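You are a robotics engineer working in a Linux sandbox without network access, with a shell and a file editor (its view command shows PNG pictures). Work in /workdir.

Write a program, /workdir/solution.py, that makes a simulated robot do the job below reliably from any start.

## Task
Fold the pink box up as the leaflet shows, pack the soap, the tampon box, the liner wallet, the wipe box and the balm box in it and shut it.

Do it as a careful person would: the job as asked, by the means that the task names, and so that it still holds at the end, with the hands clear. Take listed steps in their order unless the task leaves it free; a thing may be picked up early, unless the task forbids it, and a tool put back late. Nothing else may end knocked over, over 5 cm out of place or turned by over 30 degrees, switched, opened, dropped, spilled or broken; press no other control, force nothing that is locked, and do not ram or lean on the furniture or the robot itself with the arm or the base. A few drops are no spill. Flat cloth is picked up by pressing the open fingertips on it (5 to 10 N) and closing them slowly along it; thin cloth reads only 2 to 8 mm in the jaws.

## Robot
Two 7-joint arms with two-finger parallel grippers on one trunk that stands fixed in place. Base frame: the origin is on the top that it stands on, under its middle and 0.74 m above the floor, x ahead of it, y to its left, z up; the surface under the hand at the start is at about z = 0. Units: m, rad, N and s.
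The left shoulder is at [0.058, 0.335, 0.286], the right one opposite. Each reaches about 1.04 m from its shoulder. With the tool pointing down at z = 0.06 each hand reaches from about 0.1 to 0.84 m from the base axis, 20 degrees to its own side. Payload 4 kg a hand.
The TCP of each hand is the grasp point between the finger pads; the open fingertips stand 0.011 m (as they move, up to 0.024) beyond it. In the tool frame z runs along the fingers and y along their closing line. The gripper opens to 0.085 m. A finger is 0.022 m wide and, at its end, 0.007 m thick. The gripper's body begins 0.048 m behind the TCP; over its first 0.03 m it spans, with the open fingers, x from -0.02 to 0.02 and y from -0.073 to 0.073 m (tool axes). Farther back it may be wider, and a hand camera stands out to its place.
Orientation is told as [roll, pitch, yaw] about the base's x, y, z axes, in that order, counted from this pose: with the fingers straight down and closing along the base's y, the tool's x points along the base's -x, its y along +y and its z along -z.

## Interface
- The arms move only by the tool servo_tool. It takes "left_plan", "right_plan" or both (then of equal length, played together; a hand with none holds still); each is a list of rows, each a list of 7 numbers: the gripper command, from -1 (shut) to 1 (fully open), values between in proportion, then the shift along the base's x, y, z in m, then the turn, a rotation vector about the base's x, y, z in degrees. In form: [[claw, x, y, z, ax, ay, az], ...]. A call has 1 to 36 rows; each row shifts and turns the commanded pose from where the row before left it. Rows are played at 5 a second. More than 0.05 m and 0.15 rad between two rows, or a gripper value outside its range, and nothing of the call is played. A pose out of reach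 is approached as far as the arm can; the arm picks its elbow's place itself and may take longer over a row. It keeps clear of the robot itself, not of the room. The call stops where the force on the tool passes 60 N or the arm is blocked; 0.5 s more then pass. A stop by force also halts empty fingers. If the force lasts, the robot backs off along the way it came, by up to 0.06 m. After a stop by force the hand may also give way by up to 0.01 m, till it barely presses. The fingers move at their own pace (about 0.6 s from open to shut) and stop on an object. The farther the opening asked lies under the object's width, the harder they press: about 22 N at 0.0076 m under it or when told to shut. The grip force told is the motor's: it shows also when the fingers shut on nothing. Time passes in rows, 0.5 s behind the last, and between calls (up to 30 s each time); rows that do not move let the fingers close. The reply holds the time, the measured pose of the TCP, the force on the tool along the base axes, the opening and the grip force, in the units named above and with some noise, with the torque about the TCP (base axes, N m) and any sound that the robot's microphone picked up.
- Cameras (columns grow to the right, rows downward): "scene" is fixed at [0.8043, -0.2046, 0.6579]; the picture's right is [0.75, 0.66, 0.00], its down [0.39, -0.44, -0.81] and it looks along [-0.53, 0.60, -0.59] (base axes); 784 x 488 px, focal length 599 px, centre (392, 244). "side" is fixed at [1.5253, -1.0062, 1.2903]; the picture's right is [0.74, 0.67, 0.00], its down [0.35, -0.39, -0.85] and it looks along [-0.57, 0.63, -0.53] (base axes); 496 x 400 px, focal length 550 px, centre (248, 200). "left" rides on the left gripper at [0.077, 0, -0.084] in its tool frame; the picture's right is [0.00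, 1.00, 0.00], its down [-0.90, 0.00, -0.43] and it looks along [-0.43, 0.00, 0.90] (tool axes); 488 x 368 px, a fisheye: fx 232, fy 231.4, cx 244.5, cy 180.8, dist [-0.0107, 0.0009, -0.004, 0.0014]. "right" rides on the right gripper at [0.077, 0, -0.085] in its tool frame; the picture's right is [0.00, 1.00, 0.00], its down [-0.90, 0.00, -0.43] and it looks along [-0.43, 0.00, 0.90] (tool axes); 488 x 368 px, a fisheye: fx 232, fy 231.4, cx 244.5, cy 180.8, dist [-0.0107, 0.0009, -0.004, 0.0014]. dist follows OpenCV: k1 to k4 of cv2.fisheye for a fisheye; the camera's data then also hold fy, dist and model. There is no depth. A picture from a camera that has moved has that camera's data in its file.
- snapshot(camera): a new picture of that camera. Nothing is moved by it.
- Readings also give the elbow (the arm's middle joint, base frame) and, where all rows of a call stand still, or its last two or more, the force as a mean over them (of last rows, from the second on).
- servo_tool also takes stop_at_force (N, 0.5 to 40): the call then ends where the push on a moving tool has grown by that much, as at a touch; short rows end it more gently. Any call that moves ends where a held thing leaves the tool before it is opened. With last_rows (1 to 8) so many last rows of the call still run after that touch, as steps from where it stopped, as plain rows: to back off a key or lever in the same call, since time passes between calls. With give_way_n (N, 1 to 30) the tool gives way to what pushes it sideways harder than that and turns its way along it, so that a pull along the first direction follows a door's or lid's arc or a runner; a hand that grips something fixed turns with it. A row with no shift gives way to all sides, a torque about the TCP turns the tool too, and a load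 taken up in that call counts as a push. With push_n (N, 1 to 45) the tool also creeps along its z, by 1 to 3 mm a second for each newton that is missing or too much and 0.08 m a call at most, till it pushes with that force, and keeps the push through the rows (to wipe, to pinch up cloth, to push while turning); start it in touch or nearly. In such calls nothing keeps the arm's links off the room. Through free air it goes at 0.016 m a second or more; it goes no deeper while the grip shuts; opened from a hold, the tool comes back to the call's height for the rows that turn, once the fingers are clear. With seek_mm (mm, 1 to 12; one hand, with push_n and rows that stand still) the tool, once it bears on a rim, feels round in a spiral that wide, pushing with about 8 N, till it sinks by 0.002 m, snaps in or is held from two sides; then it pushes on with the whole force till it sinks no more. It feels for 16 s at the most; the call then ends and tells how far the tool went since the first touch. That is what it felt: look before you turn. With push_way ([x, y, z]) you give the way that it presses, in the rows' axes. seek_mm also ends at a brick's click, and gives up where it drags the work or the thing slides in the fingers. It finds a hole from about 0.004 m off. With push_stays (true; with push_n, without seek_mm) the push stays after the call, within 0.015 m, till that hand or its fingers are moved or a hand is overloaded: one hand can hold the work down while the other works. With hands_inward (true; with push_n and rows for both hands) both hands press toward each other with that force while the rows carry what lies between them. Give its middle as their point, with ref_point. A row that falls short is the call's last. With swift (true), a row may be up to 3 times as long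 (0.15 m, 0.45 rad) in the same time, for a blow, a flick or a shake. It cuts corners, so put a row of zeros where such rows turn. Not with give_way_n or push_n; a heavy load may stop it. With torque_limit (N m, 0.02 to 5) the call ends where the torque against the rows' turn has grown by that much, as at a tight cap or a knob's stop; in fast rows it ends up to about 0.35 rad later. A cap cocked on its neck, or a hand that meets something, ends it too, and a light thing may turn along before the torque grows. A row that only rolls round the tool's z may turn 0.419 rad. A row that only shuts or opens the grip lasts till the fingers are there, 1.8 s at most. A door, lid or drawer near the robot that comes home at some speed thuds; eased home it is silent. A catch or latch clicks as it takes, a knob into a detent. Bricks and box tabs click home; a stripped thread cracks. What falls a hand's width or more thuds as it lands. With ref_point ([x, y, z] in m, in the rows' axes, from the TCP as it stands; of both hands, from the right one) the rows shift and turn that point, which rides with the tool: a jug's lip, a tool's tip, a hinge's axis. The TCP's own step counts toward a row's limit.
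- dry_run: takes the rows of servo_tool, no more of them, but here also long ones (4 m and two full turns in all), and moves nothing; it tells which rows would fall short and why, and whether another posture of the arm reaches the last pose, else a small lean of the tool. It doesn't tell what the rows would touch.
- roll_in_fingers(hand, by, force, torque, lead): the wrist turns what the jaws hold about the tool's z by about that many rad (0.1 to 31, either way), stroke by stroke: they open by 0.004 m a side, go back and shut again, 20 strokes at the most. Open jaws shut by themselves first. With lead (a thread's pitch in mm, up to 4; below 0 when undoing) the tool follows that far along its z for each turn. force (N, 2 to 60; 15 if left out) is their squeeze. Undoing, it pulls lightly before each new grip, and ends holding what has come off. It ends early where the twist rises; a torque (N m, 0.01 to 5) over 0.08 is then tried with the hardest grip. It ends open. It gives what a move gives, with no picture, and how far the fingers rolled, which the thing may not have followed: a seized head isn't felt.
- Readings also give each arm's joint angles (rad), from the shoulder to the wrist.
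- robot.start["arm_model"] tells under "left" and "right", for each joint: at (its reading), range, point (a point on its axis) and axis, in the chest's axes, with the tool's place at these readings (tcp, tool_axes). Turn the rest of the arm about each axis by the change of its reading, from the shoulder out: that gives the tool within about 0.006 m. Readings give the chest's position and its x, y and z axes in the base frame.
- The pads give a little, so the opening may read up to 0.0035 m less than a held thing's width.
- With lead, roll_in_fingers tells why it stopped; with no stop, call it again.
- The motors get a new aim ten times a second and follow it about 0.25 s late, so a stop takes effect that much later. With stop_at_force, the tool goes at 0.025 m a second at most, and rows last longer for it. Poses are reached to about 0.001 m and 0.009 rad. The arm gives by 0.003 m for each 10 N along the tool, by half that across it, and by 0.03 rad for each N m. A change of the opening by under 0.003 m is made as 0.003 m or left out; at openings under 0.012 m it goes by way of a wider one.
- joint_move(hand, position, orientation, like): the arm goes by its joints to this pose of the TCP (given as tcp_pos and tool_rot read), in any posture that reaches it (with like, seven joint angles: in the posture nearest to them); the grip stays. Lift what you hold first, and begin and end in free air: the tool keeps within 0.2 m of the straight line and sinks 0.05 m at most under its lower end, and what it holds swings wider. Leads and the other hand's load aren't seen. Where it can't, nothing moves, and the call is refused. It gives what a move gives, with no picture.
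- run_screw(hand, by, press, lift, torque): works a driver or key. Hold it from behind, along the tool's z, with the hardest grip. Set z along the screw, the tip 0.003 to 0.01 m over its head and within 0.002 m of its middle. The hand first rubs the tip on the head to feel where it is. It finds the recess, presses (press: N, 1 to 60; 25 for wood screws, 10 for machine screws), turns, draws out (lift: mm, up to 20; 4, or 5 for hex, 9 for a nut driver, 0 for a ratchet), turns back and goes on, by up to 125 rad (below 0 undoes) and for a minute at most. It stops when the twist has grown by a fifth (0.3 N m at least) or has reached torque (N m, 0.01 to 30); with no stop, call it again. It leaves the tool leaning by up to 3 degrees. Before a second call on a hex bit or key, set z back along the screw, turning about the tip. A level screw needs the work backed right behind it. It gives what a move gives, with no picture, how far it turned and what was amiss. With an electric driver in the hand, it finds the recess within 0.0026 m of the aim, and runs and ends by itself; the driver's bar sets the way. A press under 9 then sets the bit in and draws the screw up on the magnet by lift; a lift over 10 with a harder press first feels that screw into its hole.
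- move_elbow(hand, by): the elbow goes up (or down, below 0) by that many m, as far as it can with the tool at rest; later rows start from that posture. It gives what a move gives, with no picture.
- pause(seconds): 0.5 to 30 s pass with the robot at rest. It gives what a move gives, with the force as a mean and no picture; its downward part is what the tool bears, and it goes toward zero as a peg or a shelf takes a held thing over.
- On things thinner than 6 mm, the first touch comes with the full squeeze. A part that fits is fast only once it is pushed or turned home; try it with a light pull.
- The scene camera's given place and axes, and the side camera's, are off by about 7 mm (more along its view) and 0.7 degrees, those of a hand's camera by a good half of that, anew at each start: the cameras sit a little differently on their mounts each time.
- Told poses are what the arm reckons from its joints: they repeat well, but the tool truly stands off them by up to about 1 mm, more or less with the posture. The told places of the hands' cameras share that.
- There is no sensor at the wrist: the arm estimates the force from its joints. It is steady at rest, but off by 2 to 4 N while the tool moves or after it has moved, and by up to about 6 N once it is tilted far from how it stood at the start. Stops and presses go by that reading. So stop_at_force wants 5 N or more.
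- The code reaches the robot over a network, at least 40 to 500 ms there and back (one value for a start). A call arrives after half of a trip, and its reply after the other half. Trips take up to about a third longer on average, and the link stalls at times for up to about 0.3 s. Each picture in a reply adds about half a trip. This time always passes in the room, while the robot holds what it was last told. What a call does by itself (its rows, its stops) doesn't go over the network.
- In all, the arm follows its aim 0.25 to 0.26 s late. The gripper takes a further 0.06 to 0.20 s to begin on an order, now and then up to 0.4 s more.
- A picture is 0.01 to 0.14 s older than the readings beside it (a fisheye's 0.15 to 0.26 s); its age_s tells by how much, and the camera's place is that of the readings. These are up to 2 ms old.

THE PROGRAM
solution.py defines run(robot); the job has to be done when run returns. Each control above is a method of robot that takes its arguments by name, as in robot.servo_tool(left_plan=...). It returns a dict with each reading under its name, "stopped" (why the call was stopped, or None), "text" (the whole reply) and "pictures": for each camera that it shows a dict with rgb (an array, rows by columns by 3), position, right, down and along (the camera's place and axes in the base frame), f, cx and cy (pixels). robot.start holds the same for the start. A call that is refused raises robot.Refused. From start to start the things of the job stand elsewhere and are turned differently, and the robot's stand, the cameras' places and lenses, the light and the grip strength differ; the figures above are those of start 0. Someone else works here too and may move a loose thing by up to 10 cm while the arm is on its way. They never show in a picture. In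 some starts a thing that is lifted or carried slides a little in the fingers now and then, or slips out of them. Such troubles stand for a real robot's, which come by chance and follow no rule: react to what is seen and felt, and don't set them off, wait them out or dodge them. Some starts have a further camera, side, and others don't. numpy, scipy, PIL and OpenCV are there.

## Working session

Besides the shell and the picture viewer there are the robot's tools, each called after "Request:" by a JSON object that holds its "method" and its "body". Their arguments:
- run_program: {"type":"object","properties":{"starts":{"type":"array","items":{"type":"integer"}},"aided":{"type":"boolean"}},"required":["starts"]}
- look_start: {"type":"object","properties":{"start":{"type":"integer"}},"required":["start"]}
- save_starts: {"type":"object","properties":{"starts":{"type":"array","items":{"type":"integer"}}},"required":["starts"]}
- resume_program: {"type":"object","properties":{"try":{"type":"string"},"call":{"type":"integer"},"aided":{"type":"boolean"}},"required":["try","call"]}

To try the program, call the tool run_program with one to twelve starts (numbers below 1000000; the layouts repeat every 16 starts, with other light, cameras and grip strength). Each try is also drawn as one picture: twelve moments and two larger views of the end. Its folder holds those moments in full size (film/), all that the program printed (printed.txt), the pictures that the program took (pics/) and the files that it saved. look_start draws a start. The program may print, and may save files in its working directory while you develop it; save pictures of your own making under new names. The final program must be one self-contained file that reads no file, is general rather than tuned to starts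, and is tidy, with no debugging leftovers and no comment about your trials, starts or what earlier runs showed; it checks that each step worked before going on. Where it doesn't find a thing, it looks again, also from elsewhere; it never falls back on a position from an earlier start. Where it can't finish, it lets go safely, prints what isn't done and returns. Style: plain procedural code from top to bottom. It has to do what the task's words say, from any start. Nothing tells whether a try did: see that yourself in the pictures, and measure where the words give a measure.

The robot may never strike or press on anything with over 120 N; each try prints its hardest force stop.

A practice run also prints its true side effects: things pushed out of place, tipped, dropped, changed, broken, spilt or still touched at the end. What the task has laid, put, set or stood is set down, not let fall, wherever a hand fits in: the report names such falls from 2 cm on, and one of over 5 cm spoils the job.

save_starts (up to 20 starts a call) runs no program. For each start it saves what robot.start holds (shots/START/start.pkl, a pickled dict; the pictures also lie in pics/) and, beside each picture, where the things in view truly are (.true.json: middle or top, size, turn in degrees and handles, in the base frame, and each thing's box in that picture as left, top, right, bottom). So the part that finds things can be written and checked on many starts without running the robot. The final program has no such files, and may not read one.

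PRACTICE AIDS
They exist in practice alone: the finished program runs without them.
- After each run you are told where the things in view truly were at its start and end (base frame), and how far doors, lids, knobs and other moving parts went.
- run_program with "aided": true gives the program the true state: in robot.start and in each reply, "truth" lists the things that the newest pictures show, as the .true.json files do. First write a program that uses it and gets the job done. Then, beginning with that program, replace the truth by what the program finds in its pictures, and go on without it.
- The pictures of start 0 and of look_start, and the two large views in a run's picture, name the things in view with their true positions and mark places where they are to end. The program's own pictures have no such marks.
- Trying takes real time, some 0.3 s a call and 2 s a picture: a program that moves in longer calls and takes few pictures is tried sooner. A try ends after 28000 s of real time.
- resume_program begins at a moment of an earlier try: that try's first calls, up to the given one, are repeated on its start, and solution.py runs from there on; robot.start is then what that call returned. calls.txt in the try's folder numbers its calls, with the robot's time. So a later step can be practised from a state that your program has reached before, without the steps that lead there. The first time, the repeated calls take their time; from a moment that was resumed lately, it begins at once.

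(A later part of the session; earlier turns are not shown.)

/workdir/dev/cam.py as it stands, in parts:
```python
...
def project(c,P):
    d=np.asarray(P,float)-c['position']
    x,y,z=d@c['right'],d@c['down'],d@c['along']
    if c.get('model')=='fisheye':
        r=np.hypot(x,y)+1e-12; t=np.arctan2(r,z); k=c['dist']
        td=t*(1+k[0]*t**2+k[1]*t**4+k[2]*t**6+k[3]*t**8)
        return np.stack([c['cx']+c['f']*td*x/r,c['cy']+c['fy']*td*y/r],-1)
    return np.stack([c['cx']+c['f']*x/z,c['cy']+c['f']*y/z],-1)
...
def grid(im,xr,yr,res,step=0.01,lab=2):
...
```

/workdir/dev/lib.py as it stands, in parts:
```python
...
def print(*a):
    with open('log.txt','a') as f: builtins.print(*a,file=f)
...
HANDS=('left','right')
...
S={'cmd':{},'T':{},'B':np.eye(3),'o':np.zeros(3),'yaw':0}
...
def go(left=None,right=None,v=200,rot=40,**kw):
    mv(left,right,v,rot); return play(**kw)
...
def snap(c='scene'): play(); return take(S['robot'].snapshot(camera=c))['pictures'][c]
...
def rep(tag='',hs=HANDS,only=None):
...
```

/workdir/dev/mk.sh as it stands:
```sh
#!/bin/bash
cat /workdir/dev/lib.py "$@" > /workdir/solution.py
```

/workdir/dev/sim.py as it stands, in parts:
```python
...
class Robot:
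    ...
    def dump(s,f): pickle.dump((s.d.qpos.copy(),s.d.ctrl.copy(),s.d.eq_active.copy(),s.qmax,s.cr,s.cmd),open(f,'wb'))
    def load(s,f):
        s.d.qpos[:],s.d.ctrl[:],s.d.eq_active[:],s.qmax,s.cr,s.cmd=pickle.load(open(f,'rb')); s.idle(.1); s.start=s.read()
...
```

View /tmp/m.png

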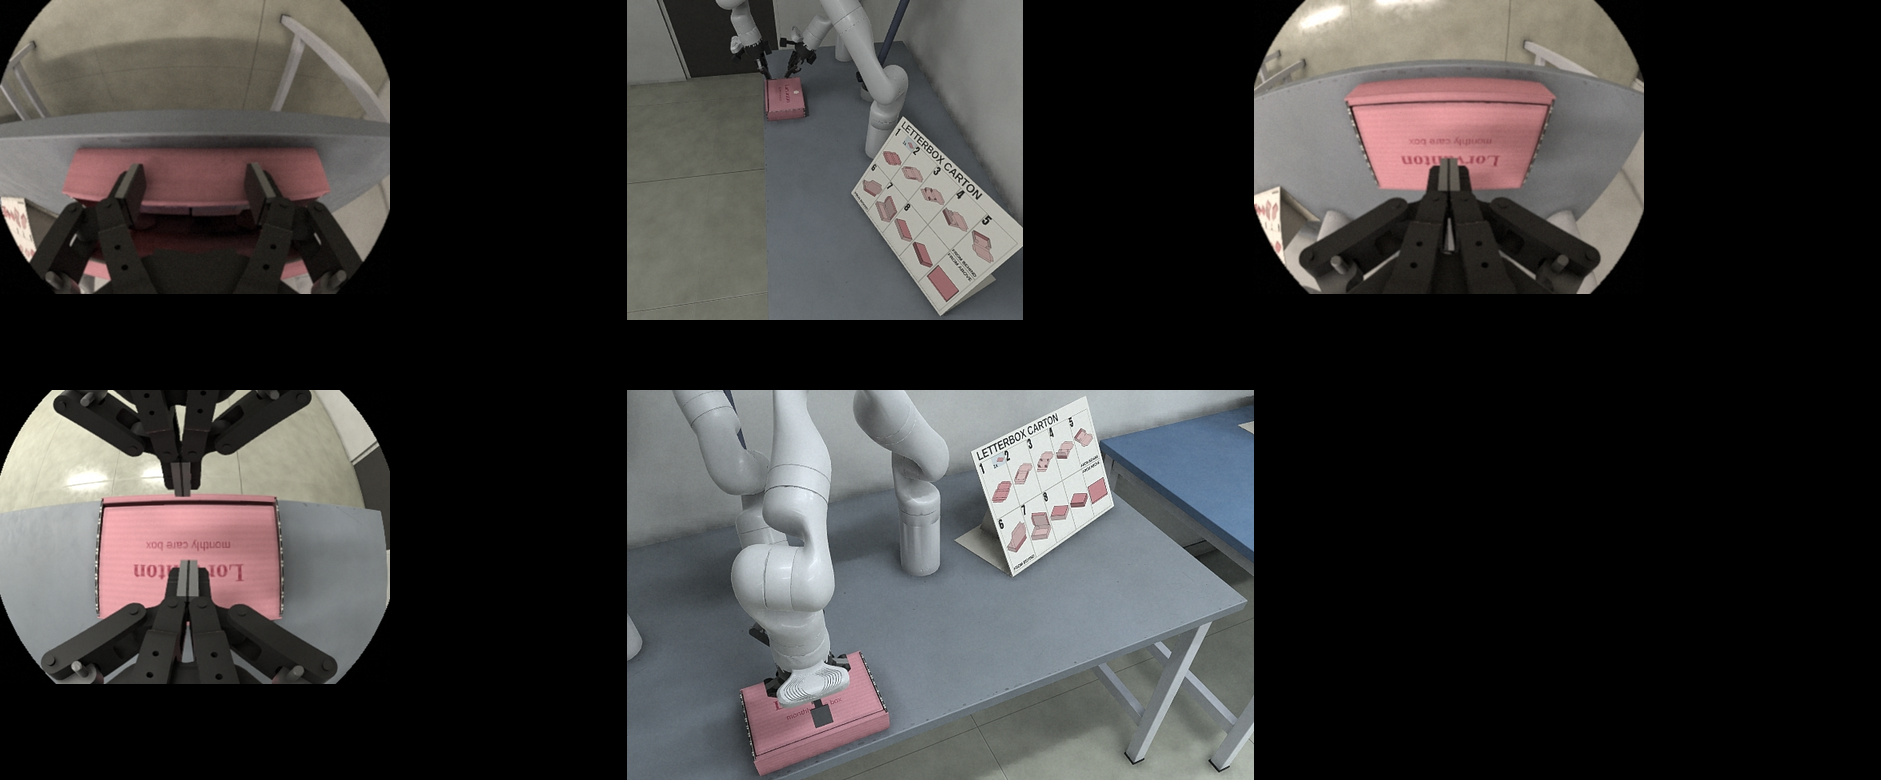

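Request:
{"method": "save_starts", "body": {"starts": [16,17,18,19,20,21,22,23,24,25,26,27,28,29,30,31,36,52,68,46]}}

```text
shots/16: start.pkl, pics/000_scene.true.json, pics/000_right.true.json, pics/000_left.true.json, pics/000_side.true.json
shots/17: start.pkl, pics/000_scene.true.json, pics/000_right.true.json, pics/000_left.true.json, pics/000_side.true.json
shots/18: start.pkl, pics/000_scene.true.json, pics/000_right.true.json, pics/000_left.true.json, pics/000_side.true.json
shots/19: start.pkl, pics/000_scene.true.json, pics/000_right.true.json, pics/000_left.true.json, pics/000_side.true.json
shots/20: start.pkl, pics/000_scene.true.json, pics/000_right.true.json, pics/000_left.true.json, pics/000_side.true.json
shots/21: start.pkl, pics/000_scene.true.json, pics/000_right.true.json, pics/000_left.true.json, pics/000_side.true.json
shots/22: start.pkl, pics/000_scene.true.json, pics/000_right.true.json, pics/000_left.true.json, pics/000_side.true.json
shots/23: start.pkl, pics/000_scene.true.json, pics/000_right.true.json, pics/000_left.true.json, pics/000_side.true.json
shots/24: start.pkl, pics/000_scene.true.json, pics/000_right.true.json, pics/000_left.true.json, pics/000_side.true.json
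shots/25: start.pkl, pics/000_scene.true.json, pics/000_right.true.json, pics/000_left.true.json, pics/000_side.true.json
shots/26: start.pkl, pics/000_scene.true.json, pics/000_right.true.json, pics/000_left.true.json, pics/000_side.true.json
shots/27: start.pkl, pics/000_scene.true.json, pics/000_right.true.json, pics/000_left.true.json, pics/000_side.true.json
shots/28: start.pkl, pics/000_scene.true.json, pics/000_right.true.json, pics/000_left.true.json, pics/000_side.true.json
shots/29: start.pkl, pics/000_scene.true.json, pics/000_right.true.json, pics/000_left.true.json, pics/000_side.true.json
shots/30: start.pkl, pics/000_scene.true.json, pics/000_right.true.json, pics/000_left.true.json, pics/000_side.true.json
shots/31: start.pkl, pics/000_scene.true.json, pics/000_right.true.json, pics/000_left.true.json, pics/000_side.true.json
shots/36: start.pkl, pics/000_scene.true.json, pics/000_right.true.json, pics/000_left.true.json, pics/000_side.true.json
shots/52: start.pkl, pics/000_scene.true.json, pics/000_right.true.json, pics/000_left.true.json, pics/000_side.true.json
shots/68: start.pkl, pics/000_scene.true.json, pics/000_right.true.json, pics/000_left.true.json, pics/000_side.true.json
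shots/46: start.pkl, pics/000_scene.true.json, pics/000_right.true.json, pics/000_left.true.json, pics/000_side.true.json
```

```bash
cd /workdir; ls shots/20 shots/20/pics; python3 - <<'E'
import json,glob,pickle,numpy as np,cv2
for s in (4,20,36,52,68,14,30,46,10,26):
    T={}
    for f in glob.glob(f'shots/{s}/pics/*.true.json'):
        d=json.load(open(f)); d=d if isinstance(d,list) else d.get('things',d)
        for t in d: T[t['name']]=t
    st=pickle.load(open(f'shots/{s}/start.pkl','rb'))
    print(s,[(n[:4],T[n]['centre'][:2],T[n]['yaw']) for n in ('pink box','soap','wipe box') if n in T],list(st['pictures']),np.round(st['left_tcp_pos'],2),np.round(st['right_tcp_pos'],2))
ims=[]
for s in list(range(32))+[36,52,68,46]:
    im=cv2.resize(cv2.imread(glob.glob(f'shots/{s}/pics/*scene.png')[0]),(294,183),interpolation=cv2.INTER_AREA); cv2.putText(im,str(s),(3,15),0,.6,(0,255,255),2); ims.append(im)
cv2.imwrite('/tmp/m.png',np.vstack([np.hstack(ims[i:i+6]) for i in range(0,36,6)]))
E
```

```text
shots/20:
pics
start.pkl

shots/20/pics:
000_left.json
000_left.png
000_left.true.json
000_right.json
000_right.png
000_right.true.json
000_scene.json
000_scene.png
000_scene.true.json
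000_side.json
000_side.png
000_side.true.json
4 [('pink', [0.314, 0.242], 99.0), ('soap', [0.338, -0.088], 148.0), ('wipe', [0.405, 0.599], -3.0)] ['scene', 'right', 'left', 'side'] [0.48 0.55 0.29] [0.38 0.   0.31]
20 [('pink', [0.314, 0.242], 99.0), ('soap', [0.338, -0.088], 148.0), ('wipe', [0.405, 0.599], -3.0)] ['scene', 'right', 'left', 'side'] [0.47 0.59 0.27] [0.38 0.03 0.3 ]
36 [('pink', [0.314, 0.242], 99.0), ('soap', [0.338, -0.088], 148.0), ('wipe', [0.405, 0.599], -3.0)] ['scene', 'right', 'left', 'side'] [0.45 0.6  0.24] [0.38 0.02 0.31]
52 [('pink', [0.314, 0.242], 99.0), ('soap', [0.338, -0.088], 148.0), ('wipe', [0.405, 0.599], -3.0)] ['scene', 'right', 'left', 'side'] [0.45 0.58 0.32] [0.38 0.02 0.26]
68 [('pink', [0.314, 0.242], 99.0), ('soap', [0.338, -0.088], 148.0), ('wipe', [0.405, 0.599], -3.0)] ['scene', 'right', 'left', 'side'] [0.42 0.62 0.25] [0.37 0.05 0.3 ]
14 [('pink', [0.294, 0.231], -88.0), ('soap', [0.322, 0.003], 6.0), ('wipe', [0.218, 0.465], -112.0)] ['scene', 'right', 'left', 'side'] [0.49 0.56 0.29] [0.38 0.01 0.32]
30 [('pink', [0.294, 0.231], -88.0), ('soap', [0.322, 0.003], 6.0), ('wipe', [0.218, 0.465], -112.0)] ['scene', 'right', 'left', 'side'] [0.4  0.45 0.3 ] [0.38 0.02 0.27]
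46 [('pink', [0.294, 0.231], -88.0), ('soap', [0.322, 0.003], 6.0), ('wipe', [0.218, 0.465], -112.0)] ['scene', 'right', 'left', 'side'] [0.47 0.58 0.27] [0.38 0.03 0.27]
10 [('pink', [0.279, 0.144], 93.0), ('soap', [0.301, -0.105], -23.0), ('wipe', [0.153, 0.363], 73.0)] ['scene', 'right', 'left', 'side'] [0.52 0.38 0.28] [ 0.38 -0.01  0.31]
26 [('pink', [0.279, 0.144], 93.0), ('soap', [0.301, -0.105], -23.0), ('wipe', [0.152, 0.363], 73.0)] ['scene', 'right', 'left', 'side'] [0.49 0.39 0.33] [ 0.38 -0.01  0.26]
```

View /tmp/m.png

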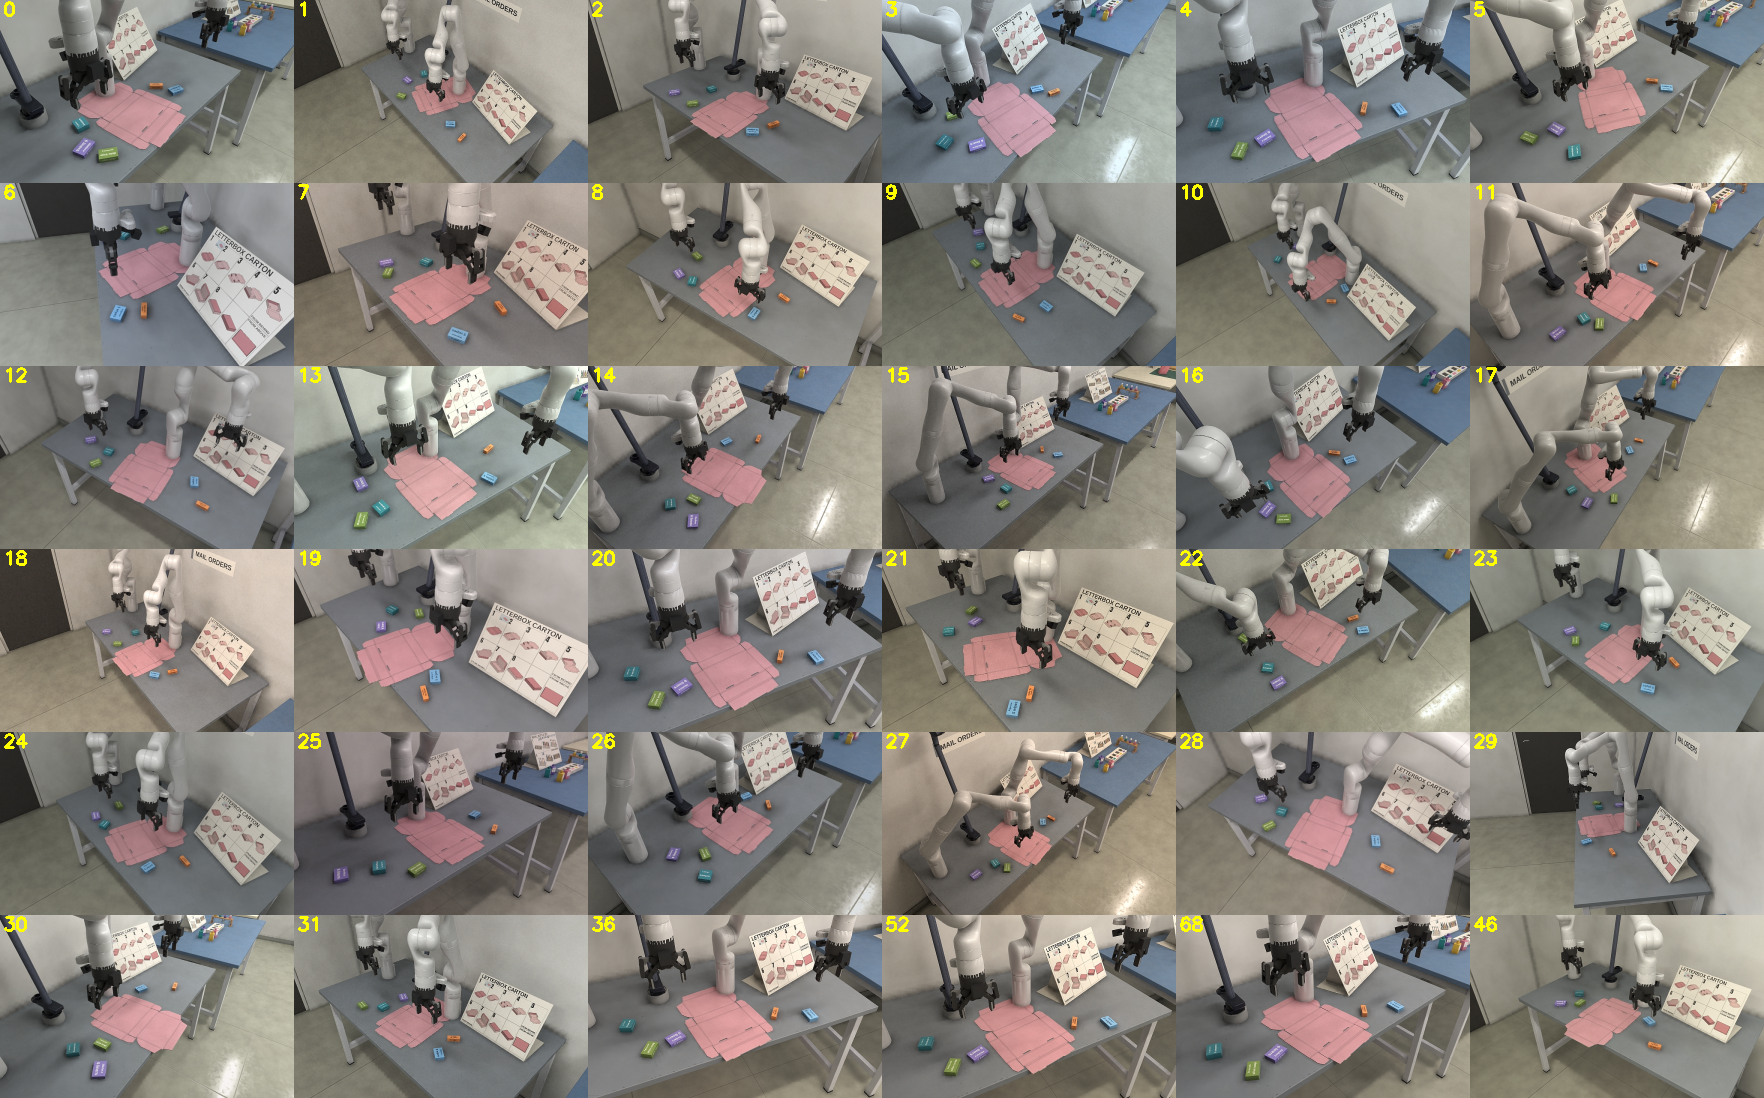

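```bash
cd /workdir; sed -n '/^def main/,$p' runs/012_start4/solution.py | cut -c1-220; grep -v '^$' runs/012_start4/log.txt | cut -c1-170 | tail -12; echo; sed -n '/^def main/,$p' runs/018_start4/solution.py | cut -c1-200 | grep -v RESUME;  cat runs/018_start4/log.txt runs/021_start4/log.txt | cut -c1-170
```

```text
def main():
    snap(); setbox()
    mv([420,330,150,45,0,0,0],[330,-50,100,0,0,0,0],v=240,rot=42)
    side(-1)
    sa=72; f=lambda s,w:P((111.5+s*cosd(sa),20,1.5+s*sind(sa)),270,90-sa,w=w,m=-1)
    mv([380,300,120,90,0,0,0],[f(75,40),f(15,40)]); mv(None,[f(15,0)]*2,v=60); rep('grip')
    setbox((385,0),90)
    mv(None,f(16,0),v=100); mv(None,f(15,0)); rep('moved')
    mv(None,[f(15,30),f(75,30)],v=100); snap(); rep('off'); setbox()
    side(1,8)
    for m in (1,-1):
        for e in (-1,1): ear(m,e); need(abs(truebox()[1]-S['yaw'])<6)
    full()
[3|46s] pried R(-153 0 34.5)e(-6.0 -0.4 0.9)f(-11 4 3)w0 LS=49
[4|47s] off R(-173 -1 5.4)e(-1.4 -1.0 0.4)f(0 1 1)w0 LS=20
[5|50s] fold R(-98 -1 24.1)e(-2.9 -1.1 5.3)f(-10 1 10)w0 LS=138 LFE=-6 LBE=-6
[6|52s] rel LS=69 LFE=0 LBE=-0
[7|57s] grip L(47 -74 120.5)e(-0.9 -0.6 0.5)f(1 1 -1)w0 R(-117 19 15.9)e(-1.2 -1.0 0.2)f(-2 2 2)w3 LS=71
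[8|60s] moved L(299 4 120.5)e(-0.8 -0.7 0.5)f(1 2 -1)w0 R(-117 19 16.2)e(-1.3 -0.7 0.5)f(-2 2 0)w3
[10|62s] off L(299 4 120.5)e(-0.8 -0.6 0.5)f(1 1 0)w0 R(-136 20 73.7)e(-1.0 -0.4 0.8)f(-3 2 0)w30 LS=69
[11|68s] pried L(145 0 33.3)e(-1.1 0.0 -0.3)f(2 0 0)w0 box(-4 0 2 y0.6 t0) RS=14
[15|68s] FAIL  box(-4 0 2 y0.6 t0) LS=69 RS=14 LFE=0 RFE=0 LBE=0 RBE=0 FW=0 WT=0 BW=0

def main():
    snap(); setbox()
    front(-1)
    full()
[2|132s] 30 R(-52 -161 45.4)e(-2.3 -3.9 1.2)f(-4 -6 2)w0 box(-1 2 2 y-0.6 t0) RS=87 LFE=89 RFE=89 LBE=89 RBE=89 FW=26 WT=11 IW=10
[3|133s] 60 R(-50 -114 79.4)e(0.2 -1.6 0.4)f(-2 -4 3)w0 box(-1 1 2 y-0.6 t0) LS=86 FW=63 WT=10 IW=9
[4|134s] 90 R(-49 -72 81.3)e(0.9 -2.2 -0.9)f(-1 -4 -1)w0 box(-1 1 2 y-0.7 t0) LFE=90 RFE=90 FW=91 WT=11
[5|135s] 75 R(-48 -51 65.6)e(1.5 -2.0 2.3)f(-2 -4 4)w0 box(-1 2 1 y-0.7 t0) LFE=94 RFE=94 WT=55 IW=12
[6|136s] 90 R(-48 -49 58.9)e(1.5 0.6 1.8)f(0 -1 6)w0 box(-1 2 1 y-0.7 t0) RFE=93 WT=68
[7|137s] 104 R(-48 -49 50.4)e(1.6 0.5 1.4)f(-2 0 7)w0 box(-1 1 1 y-0.7 t0) LS=88 RS=89 FW=89 WT=86
[8|138s] 118 R(-48 -49 42.8)e(1.8 0.9 1.6)f(-1 2 9)w0 box(-1 1 1 y-0.7 t0) LS=90 RS=90 LFE=92 WT=98 IW=14
[9|139s] 130 R(-49 -51 37.6)e(1.4 -0.3 4.8)f(-3 1 14)w0 box(-1 1 1 y-0.7 t0) RFE=92 IW=24
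[10|140s] 150 R(-47 -45 28.4)e(2.8 1.2 5.4)f(0 4 13)w0 box(-1 1 1 y-0.7 t0) IW=41
[11|141s] 160 R(-49 -43 15.7)e(1.0 3.2 0.3)f(0 5 4)w0 box(-1 1 1 y-0.6 t0) LFE=91 IW=58
[12|142s] 172 R(-48 -45 13.4)e(1.7 5.7 2.8)f(-1 10 12)w0 LFE=90 RFE=90 IW=60
[13|142s] 185 R(-47 -51 12.9)e(2.5 7.0 3.9)f(-2 13 15)w0 box(-1 -5 1 y1.3 t0) IW=61
[14|143s] 198 R(-47 -58 13.9)e(3.4 7.9 4.6)f(-1 13 13)w0 box(-1 -10 1 y3.4 t0)
[15|144s] 210 R(-45 -64 13.8)e(4.8 9.4 3.6)f(1 15 13)w0 box(0 -15 1 y5.2 t0) WT=97
[16|145s] off R(-50 -38 13.0)e(0.1 -0.1 -0.2)f(-1 -1 1)w0 box(0 -15 2 y5.2 t0) LS=86 RS=87 FW=50 WT=56 IW=32
[21|146s]  box(2 -12 2 y5.4 t0) LS=86 RS=87 LFE=89 LBE=89 RBE=89 FW=50 WT=56 IW=32 BW=0
[2|143s] over L(60 -66 65.8)e(1.5 -0.6 0.6)f(1 0 -1)w70 R(-47 -45 12.6)e(0.7 -0.5 -0.2)f(-2 0 3)w0 box(0 -17 2 y1.4 t0) LS=90 RS=90 LBE=88 RBE=89 FW=88 WT=92 IW=44
[3|144s] down L(59 -53 8.2)e(0.9 -0.3 1.0)f(-1 -1 -1)w70 R(-47 -27 12.6)e(0.7 -0.4 -0.2)f(-2 0 3)w0
[4|146s] w34 L(60 -59 8.1)e(1.7 -0.1 0.9)f(-1 1 -1)w36 R(-48 -27 11.7)e(0.6 -0.6 -1.1)f(-1 0 1)w0 box(1 -2 4 y-0.0 t1) IW=52
[5|147s] alone L(60 -59 8.1)e(1.6 -0.1 0.9)f(-1 1 -1)w36 box(1 -1 4 y-0.0 t1)
[6|149s] shut L(59 -68 7.8)e(1.4 0.1 1.0)f(0 0 -2)w9 box(1 3 5 y-0.2 t0) FW=90 WT=71 IW=109
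33.9
[8|150s] open L(59 -68 8.1)e(1.5 -0.0 1.1)f(2 1 0)w36 box(1 2 2 y-0.2 t0) WT=78 IW=101
[12|150s]  box(1 2 2 y-0.2 t0) LS=90 RS=90 RFE=90 LBE=88 RBE=88 FW=90 WT=78 IW=101 BW=0 LID=0
```

```bash
cd /workdir; cat > dev/e6.py <<'E'
import pickle
def main():
    D=[(h,S['robot'].start['pictures'][h]) for h in HANDS]
    for l,r in (([340,520,250,90],[330,130,250,90]),([340,480,250,0],[290,150,190,0]),([340,370,190,-90],[330,-50,250,-90])):
        go(l+[0,0,85],r+[0,0,85],v=240,rot=42); rep()
        D+=[(h,snap(h)) for h in HANDS]
    pickle.dump((D,S['T']),open('survey.pkl','wb'))
E
dev/mk.sh dev/e6.py
```

```text
(no output)
```

Request:
{"method": "run_program", "body": {"starts": [1,14,25], "aided": true}}

```text
start 1: the program ran to its end; ended at 13 s after 9 calls; force stops 0; side effects: none; picture: runs/028_start1/film.png
truly, at the start (base frame, m): pink box middle [0.227, 0.264, 0.002], turned 71.0 degrees; soap middle [0.439, 0.1, 0.011], turned -61.0 degrees; pink box inside top [0.226, 0.264, 0.003], turned 71.0 degrees; tampon box middle [0.16, 0.02, 0.013], turned -116.0 degrees; liner wallet middle [0.304, -0.011, 0.009], turned -84.0 degrees; wipe box middle [0.326, 0.533, 0.01], turned 137.0 degrees; balm box middle [0.34, 0.664, 0.011], turned 10.0 degrees; pink box left front ear middle [0.279, 0.105, 0.002], turned to -0.0 degrees (shut 90.0, open 0.0); pink box right front ear middle [0.364, 0.359, 0.002], turned to -0.0 degrees (shut 90.0, open 0.0); pink box right side middle [0.27, 0.391, 0.002], turned to 0.0 degrees (shut 90.0, open 0.0); pink box inner wall middle [0.368, 0.216, 0.002], turned to 0.0 degrees (shut 90.0, open 0.0); pink box wall top middle [0.343, 0.225, 0.002], turned to -0.0 degrees (shut 90.0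, open 0.0); pink box left side middle [0.184, 0.137, 0.002], turned to 0.0 degrees (shut 90.0, open 0.0); pink box front wall middle [0.319, 0.233, 0.002], turned to -0.0 degrees (shut 90.0, open 0.0); pink box right back ear middle [0.179, 0.421, 0.002], turned to 0.0 degrees (shut 90.0, open 0.0)
truly, at the end (base frame, m): pink box middle [0.227, 0.264, 0.002], turned 71.0 degrees; soap middle [0.439, 0.1, 0.011], turned -61.0 degrees; pink box inside top [0.226, 0.264, 0.003], turned 71.0 degrees; tampon box middle [0.16, 0.02, 0.013], turned -116.0 degrees; liner wallet middle [0.304, -0.011, 0.009], turned -84.0 degrees; wipe box middle [0.326, 0.533, 0.01], turned 137.0 degrees; balm box middle [0.34, 0.664, 0.011], turned 10.0 degrees; pink box right front ear middle [0.364, 0.359, 0.002], turned to -0.0 degrees (shut 90.0, open 0.0); pink box right side middle [0.27, 0.391, 0.002], turned to 0.0 degrees (shut 90.0, open 0.0); pink box front wall middle [0.319, 0.233, 0.002], turned to -0.0 degrees (shut 90.0, open 0.0); pink box wall top middle [0.343, 0.225, 0.002], turned to -0.0 degrees (shut 90.0, open 0.0); pink box inner wall middle [0.368, 0.216, 0.002], turned to 0.0 degrees (shut 90.0, open 0.0); pink box right back ear middle [0.179, 0.421, 0.002], turned to 0.0 degrees (shut 90.0, open 0.0); pink box back wall middle [0.136, 0.295, 0.002], turned to -0.0 degrees (shut 90.0, open 0.0); pink box left front ear middle [0.279, 0.105, 0.002], turned to -0.0 degrees (shut 90.0, open 0.0); pink box right lid wing middle [0.086, 0.442, 0.002], turned to 0.0 degrees (shut 90.0, open 0.0)
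truly, parts that move: pink box left front ear turns from 90 (shut) to 0 (open) degrees: -0 at the start, -0 to -0 on the way, -0 at the end; pink box right front ear turns from 90 (shut) to 0 (open) degrees: -0 at the start, -0 to -0 on the way, -0 at the end; pink box right side turns from 90 (shut) to 0 (open) degrees: 0 at the start, 0 to 0 on the way, 0 at the end; pink box inner wall turns from 90 (shut) to 0 (open) degrees: 0 at the start, 0 to 0 on the way, 0 at the end; pink box wall top turns from 90 (shut) to 0 (open) degrees: -0 at the start, -0 to -0 on the way, -0 at the end; pink box left side turns from 90 (shut) to 0 (open) degrees: 0 at the start, 0 to 0 on the way, 0 at the end; pink box front wall turns from 90 (shut) to 0 (open) degrees: -0 at the start, -0 to -0 on the way, -0 at the end; pink box right back ear turns from 90 (shut) to 0 (open) degrees: 0 at the start, 0 to 0 on the way, 0 at the end

start 14: the program ran to its end; ended at 13 s after 9 calls; force stops 0; side effects: none; picture: runs/028_start14/film.png
truly, at the start (base frame, m): pink box middle [0.294, 0.231, 0.002], turned -88.0 degrees; soap middle [0.322, 0.003, 0.011], turned 6.0 degrees; pink box inside top [0.296, 0.231, 0.003], turned -88.0 degrees; tampon box middle [0.239, -0.088, 0.013], turned 135.0 degrees; liner wallet middle [0.399, -0.097, 0.009], turned -55.0 degrees; wipe box middle [0.218, 0.465, 0.01], turned -112.0 degrees; balm box middle [0.38, 0.6, 0.011], turned 104.0 degrees; pink box right back ear middle [0.395, 0.1, 0.002], turned to 0.0 degrees (shut 90.0, open 0.0); pink box right side middle [0.299, 0.097, 0.002], turned to 0.0 degrees (shut 90.0, open 0.0); pink box right lid wing middle [0.489, 0.113, 0.002], turned to 0.0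 degrees (shut 90.0, open 0.0); pink box left lid wing middle [0.481, 0.361, 0.002], turned to 0.0 degrees (shut 90.0, open 0.0); pink box left back ear middle [0.386, 0.368, 0.002], turned to 0.0 degrees (shut 90.0, open 0.0); pink box right front ear middle [0.2, 0.093, 0.002], turned to -0.0 degrees (shut 90.0, open 0.0); pink box back wall middle [0.391, 0.234, 0.002], turned to -0.0 degrees (shut 90.0, open 0.0); pink box lid middle [0.482, 0.237, 0.002], turned to -0.0 degrees (shut 90.0, open 0.0); pink box left side middle [0.29, 0.365, 0.002], turned to 0.0 degrees (shut 90.0, open 0.0)
truly, at the end (base frame, m): pink box middle [0.294, 0.231, 0.002], turned -88.0 degrees; soap middle [0.322, 0.003, 0.011], turned 6.0 degrees; pink box inside top [0.296, 0.231, 0.003], turned -88.0 degrees; tampon box middle [0.239, -0.088, 0.013], turned 135.0 degrees; liner wallet middle [0.399, -0.097, 0.009], turned -55.0 degrees; wipe box middle [0.218, 0.465, 0.01], turned -112.0 degrees; balm box middle [0.38, 0.6, 0.011], turned 104.0 degrees; pink box left back ear middle [0.386, 0.368, 0.002], turned to 0.0 degrees (shut 90.0, open 0.0); pink box left side middle [0.29, 0.365, 0.002], turned to 0.0 degrees (shut 90.0, open 0.0); pink box left lid wing middle [0.481, 0.361, 0.002], turned to 0.0 degrees (shut 90.0, open 0.0); pink box back wall middle [0.391, 0.234, 0.002], turned to -0.0 degrees (shut 90.0, open 0.0); pink box left front ear middle [0.191, 0.361, 0.002], turned to -0.0 degrees (shut 90.0, open 0.0); pink box lid middle [0.482, 0.237, 0.002], turned to -0.0 degrees (shut 90.0, open 0.0); pink box front wall middle [0.198, 0.227, 0.002], turned to -0.0 degrees (shut 90.0, open 0.0); pink box wall top middle [0.172, 0.226, 0.002], turned to -0.0 degrees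 (shut 90.0, open 0.0); pink box right side middle [0.299, 0.097, 0.002], turned to 0.0 degrees (shut 90.0, open 0.0)
truly, parts that move: pink box right back ear turns from 90 (shut) to 0 (open) degrees: 0 at the start, 0 to 0 on the way, 0 at the end; pink box right side turns from 90 (shut) to 0 (open) degrees: 0 at the start, 0 to 0 on the way, 0 at the end; pink box right lid wing turns from 90 (shut) to 0 (open) degrees: 0 at the start, 0 to 0 on the way, 0 at the end; pink box left lid wing turns from 90 (shut) to 0 (open) degrees: 0 at the start, 0 to 0 on the way, 0 at the end; pink box left back ear turns from 90 (shut) to 0 (open) degrees: 0 at the start, 0 to 0 on the way, 0 at the end; pink box right front ear turns from 90 (shut) to 0 (open) degrees: -0 at the start, -0 to -0 on the way, -0 at the end; pink box back wall turns from 90 (shut) to 0 (open) degrees: -0 at the start, -0 to -0 on the way, -0 at the end; pink box lid turns from 90 (shut) to 0 (open) degrees: -0 at the start, -0 to -0 on the way, -0 at the end

start 25: the program ran to its end; ended at 12 s after 9 calls; force stops 0; side effects: none; picture: runs/028_start25/film.png
truly, at the start (base frame, m): pink box middle [0.316, 0.311, 0.002], turned 90.0 degrees; soap middle [0.42, 0.067, 0.011], turned -83.0 degrees; pink box inside top [0.315, 0.311, 0.003], turned 90.0 degrees; tampon box middle [0.315, -0.046, 0.013], turned -27.0 degrees; liner wallet middle [0.254, -0.179, 0.009], turned -20.0 degrees; wipe box middle [0.26, 0.591, 0.01], turned -78.0 degrees; balm box middle [0.429, 0.555, 0.011], turned 118.0 degrees; pink box left front ear middle [0.415, 0.176, 0.002], turned to -0.0 degrees (shut 90.0, open 0.0); pink box left side middle [0.315, 0.177, 0.002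], turned to 0.0 degrees (shut 90.0, open 0.0); pink box left back ear middle [0.219, 0.177, 0.002], turned to 0.0 degrees (shut 90.0, open 0.0); pink box right front ear middle [0.416, 0.444, 0.002], turned to -0.0 degrees (shut 90.0, open 0.0); pink box right side middle [0.317, 0.445, 0.002], turned to 0.0 degrees (shut 90.0, open 0.0); pink box front wall middle [0.413, 0.31, 0.002], turned to -0.0 degrees (shut 90.0, open 0.0); pink box wall top middle [0.439, 0.31, 0.002], turned to -0.0 degrees (shut 90.0, open 0.0); pink box inner wall middle [0.464, 0.31, 0.002], turned to 0.0 degrees (shut 90.0, open 0.0); pink box left lid wing middle [0.124, 0.188, 0.002], turned to 0.0 degrees (shut 90.0, open 0.0)
truly, at the end (base frame, m): pink box middle [0.316, 0.311, 0.002], turned 90.0 degrees; soap middle [0.42, 0.067, 0.011], turned -83.0 degrees; pink box inside top [0.315, 0.311, 0.003], turned 90.0 degrees; tampon box middle [0.315, -0.046, 0.013], turned -27.0 degrees; liner wallet middle [0.254, -0.179, 0.009], turned -20.0 degrees; wipe box middle [0.26, 0.591, 0.01], turned -78.0 degrees; balm box middle [0.429, 0.555, 0.011], turned 118.0 degrees; pink box right side middle [0.317, 0.445, 0.002], turned to 0.0 degrees (shut 90.0, open 0.0); pink box front wall middle [0.413, 0.31, 0.002], turned to -0.0 degrees (shut 90.0, open 0.0); pink box right front ear middle [0.416, 0.444, 0.002], turned to -0.0 degrees (shut 90.0, open 0.0); pink box wall top middle [0.439, 0.31, 0.002], turned to -0.0 degrees (shut 90.0, open 0.0); pink box back wall middle [0.219, 0.311, 0.002], turned to -0.0 degrees (shut 90.0, open 0.0); pink box inner wall middle [0.464, 0.31, 0.002], turned to 0.0 degrees (shut 90.0, open 0.0); pink box right back ear middle [0.221, 0.445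, 0.002], turned to 0.0 degrees (shut 90.0, open 0.0); pink box left side middle [0.315, 0.177, 0.002], turned to 0.0 degrees (shut 90.0, open 0.0); pink box left front ear middle [0.415, 0.176, 0.002], turned to -0.0 degrees (shut 90.0, open 0.0)
truly, parts that move: pink box left front ear turns from 90 (shut) to 0 (open) degrees: -0 at the start, -0 to -0 on the way, -0 at the end; pink box left side turns from 90 (shut) to 0 (open) degrees: 0 at the start, 0 to 0 on the way, 0 at the end; pink box left back ear turns from 90 (shut) to 0 (open) degrees: 0 at the start, 0 to 0 on the way, 0 at the end; pink box right front ear turns from 90 (shut) to 0 (open) degrees: -0 at the start, -0 to -0 on the way, -0 at the end; pink box right side turns from 90 (shut) to 0 (open) degrees: 0 at the start, 0 to 0 on the way, 0 at the end; pink box front wall turns from 90 (shut) to 0 (open) degrees: -0 at the start, -0 to -0 on the way, -0 at the end; pink box wall top turns from 90 (shut) to 0 (open) degrees: -0 at the start, -0 to -0 on the way, -0 at the end; pink box inner wall turns from 90 (shut) to 0 (open) degrees: 0 at the start, 0 to 0 on the way, 0 at the end
```

```bash
cd /workdir; python3 - <<'E'
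import pickle,numpy as np,cv2
rows=[]
for s in (25,):
    D,T=pickle.load(open(f'runs/028_start{s}/survey.pkl','rb'))
    for h in ('left','right'): rows.append(np.hstack([p['rgb'][:,:,::-1] for k,p in D if k==h]))
print({k:v for k,v in D[2][1].items() if k!='rgb'})
cv2.imwrite('/tmp/m.png',np.vstack(rows))
E
```

```text
{'position': array([0.3407, 0.5953, 0.3452]), 'right': array([ 1.0e+00, -9.0e-04,  5.2e-03]), 'down': array([-0.003 , -0.9032,  0.4292]), 'along': array([ 0.0043, -0.4292, -0.9032]), 'f': 232.0, 'cx': 244.5, 'cy': 180.8, 'fy': 231.4, 'dist': array([-0.0107,  0.0009, -0.004 ,  0.0014]), 'model': 'fisheye', 'age_s': 0.198}
```

View /tmp/m.png

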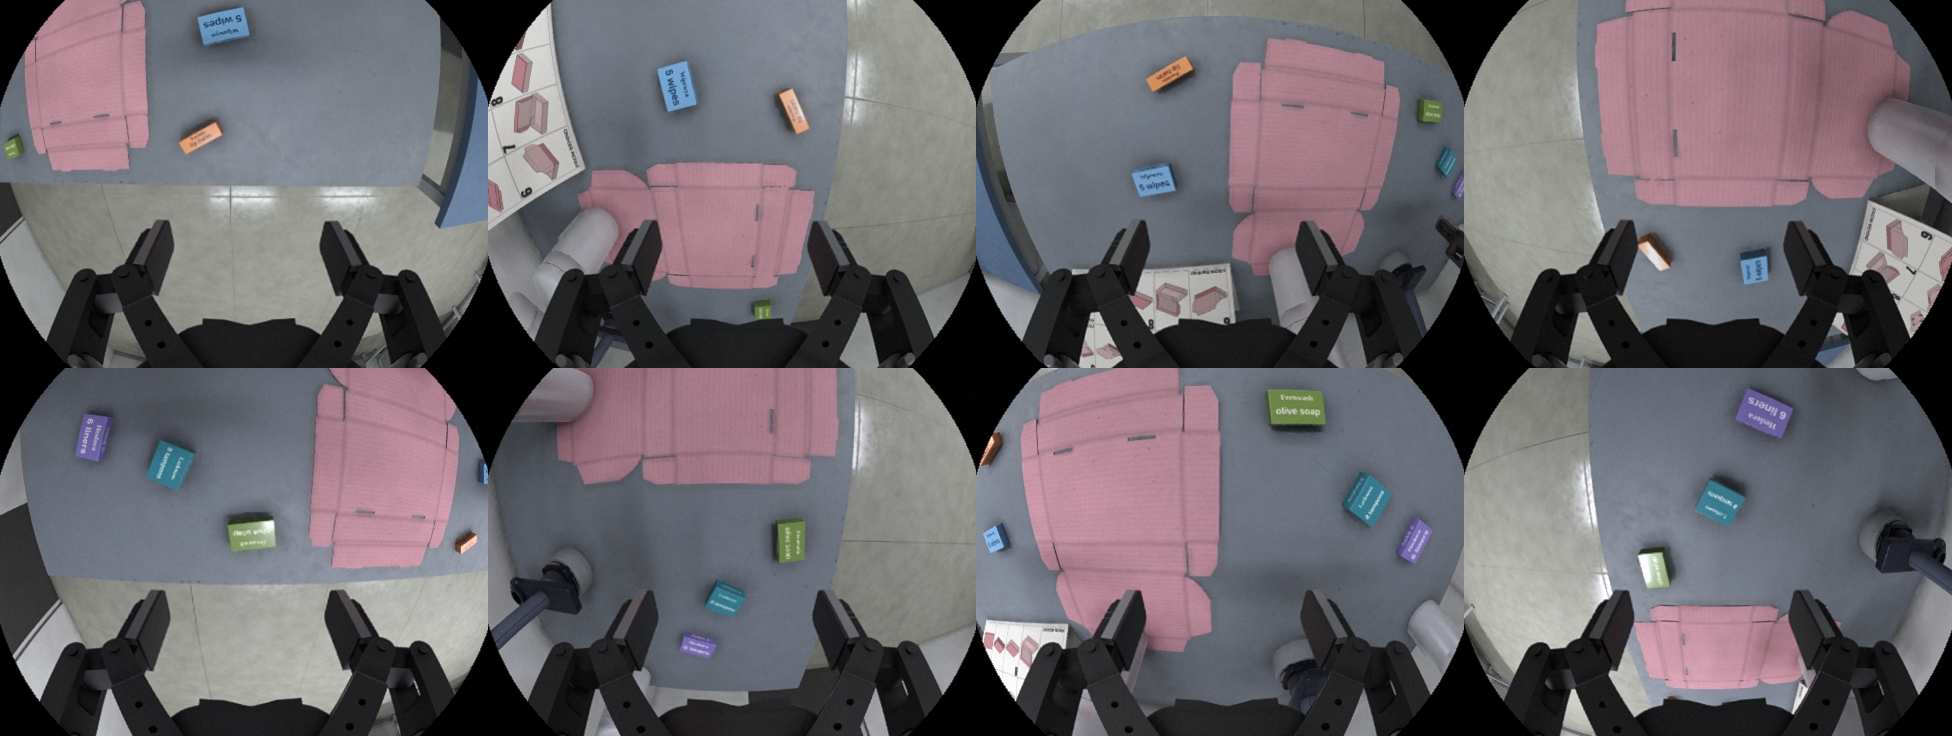

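```bash
cd /workdir; cat > /tmp/col.py <<'E'
import sys; sys.path.insert(0,'dev')
import pickle,numpy as np,cv2,glob,json
from cam import project
import matplotlib; matplotlib.use('Agg'); import matplotlib.pyplot as plt
C={'soap':'g','tampon box':'c','liner wallet':'m','wipe box':'b','balm box':'orange','pink box':'r'}
fig,ax=plt.subplots(1,2,figsize=(16,8)); tabs=[]
for d in sorted(glob.glob('shots/*')):
    T={}
    for f in glob.glob(d+'/pics/*.true.json'):
        j=json.load(open(f)); j=j if isinstance(j,list) else j.get('things',j)
        for t in j: T[t['name']]=t
    st=pickle.load(open(d+'/start.pkl','rb'))
    for h in ('left','right'):
        c=st['pictures'][h]; im=cv2.GaussianBlur(c['rgb'].astype(np.float32),(0,0),.8)+4
        g=np.array([[x,y,0] for x in np.arange(.12,.44,.01) for y in np.arange(-.3,.75,.01)]); uv=project(c,g).round().astype(int); uv=uv[(uv[:,0]>60)&(uv[:,0]<428)&(uv[:,1]>0)&(uv[:,1]<210)]
        px=im[uv[:,1],uv[:,0]]; px=px[px[:,0]<1.15*px[:,1]]; tab=np.median(px,0); tabs.append(tab)
        n=np.log(im/tab); A=n[...,0]-n[...,1]; B=n[...,2]-n[...,1]; V=n.max(-1)
        allm=np.zeros(im.shape[:2],np.uint8)
        for k,col in C.items():
            if k not in T: continue
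            t=T[k]; s=np.array(t['size'] if k!='pink box' else [.3,.12,.003]); a=np.radians(t['yaw']); R=np.array([[np.cos(a),-np.sin(a),0],[np.sin(a),np.cos(a),0],[0,0,1]])
            P=np.array([[x,y,z] for x in(-1,1) for y in(-1,1) for z in(-1,1)])*s/2@R.T+t['centre']
            m=np.zeros(im.shape[:2],np.uint8); cv2.fillConvexPoly(m,cv2.convexHull(project(c,P).round().astype(np.int32)),1); m=cv2.erode(m,np.ones((9,9))); m[215:]=0; m[im.max(-1)<20]=0
            i=np.flatnonzero(m); i=np.random.permutation(i)[:150]
            ax[0].plot(A.flat[i],B.flat[i],'.',c=col,ms=1.5); ax[1].plot(np.degrees(np.arctan2(B.flat[i],A.flat[i])),V.flat[i],'.',c=col,ms=1.5)
        q=np.log(px/tab)[::8]; ax[0].plot(q[:,0]-q[:,1],q[:,2]-q[:,1],'k.',ms=1)
        i=np.random.randint(0,60*140,60); sl=(slice(240,300),slice(175,315)); ax[0].plot(A[sl].flat[i],B[sl].flat[i],'.',c='gray',ms=1)
tabs=np.array(tabs); print(tabs.min(0),tabs.max(0),np.percentile(tabs[:,0]/tabs[:,1],[0,50,100]),np.percentile(tabs[:,2]/tabs[:,1],[0,50,100]))
ax[0].grid();ax[1].grid();ax[0].set_xlim(-1.2,1.2);ax[0].set_ylim(-1.4,1);plt.tight_layout();plt.savefig('/tmp/m.png',dpi=80)
E
python3 /tmp/col.py
```

```text
Traceback (most recent call last):
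  File "/tmp/col.py", line 4, in <module>
    import matplotlib; matplotlib.use('Agg'); import matplotlib.pyplot as plt
    ^^^^^^^^^^^^^^^^^
ModuleNotFoundError: No module named 'matplotlib'
```

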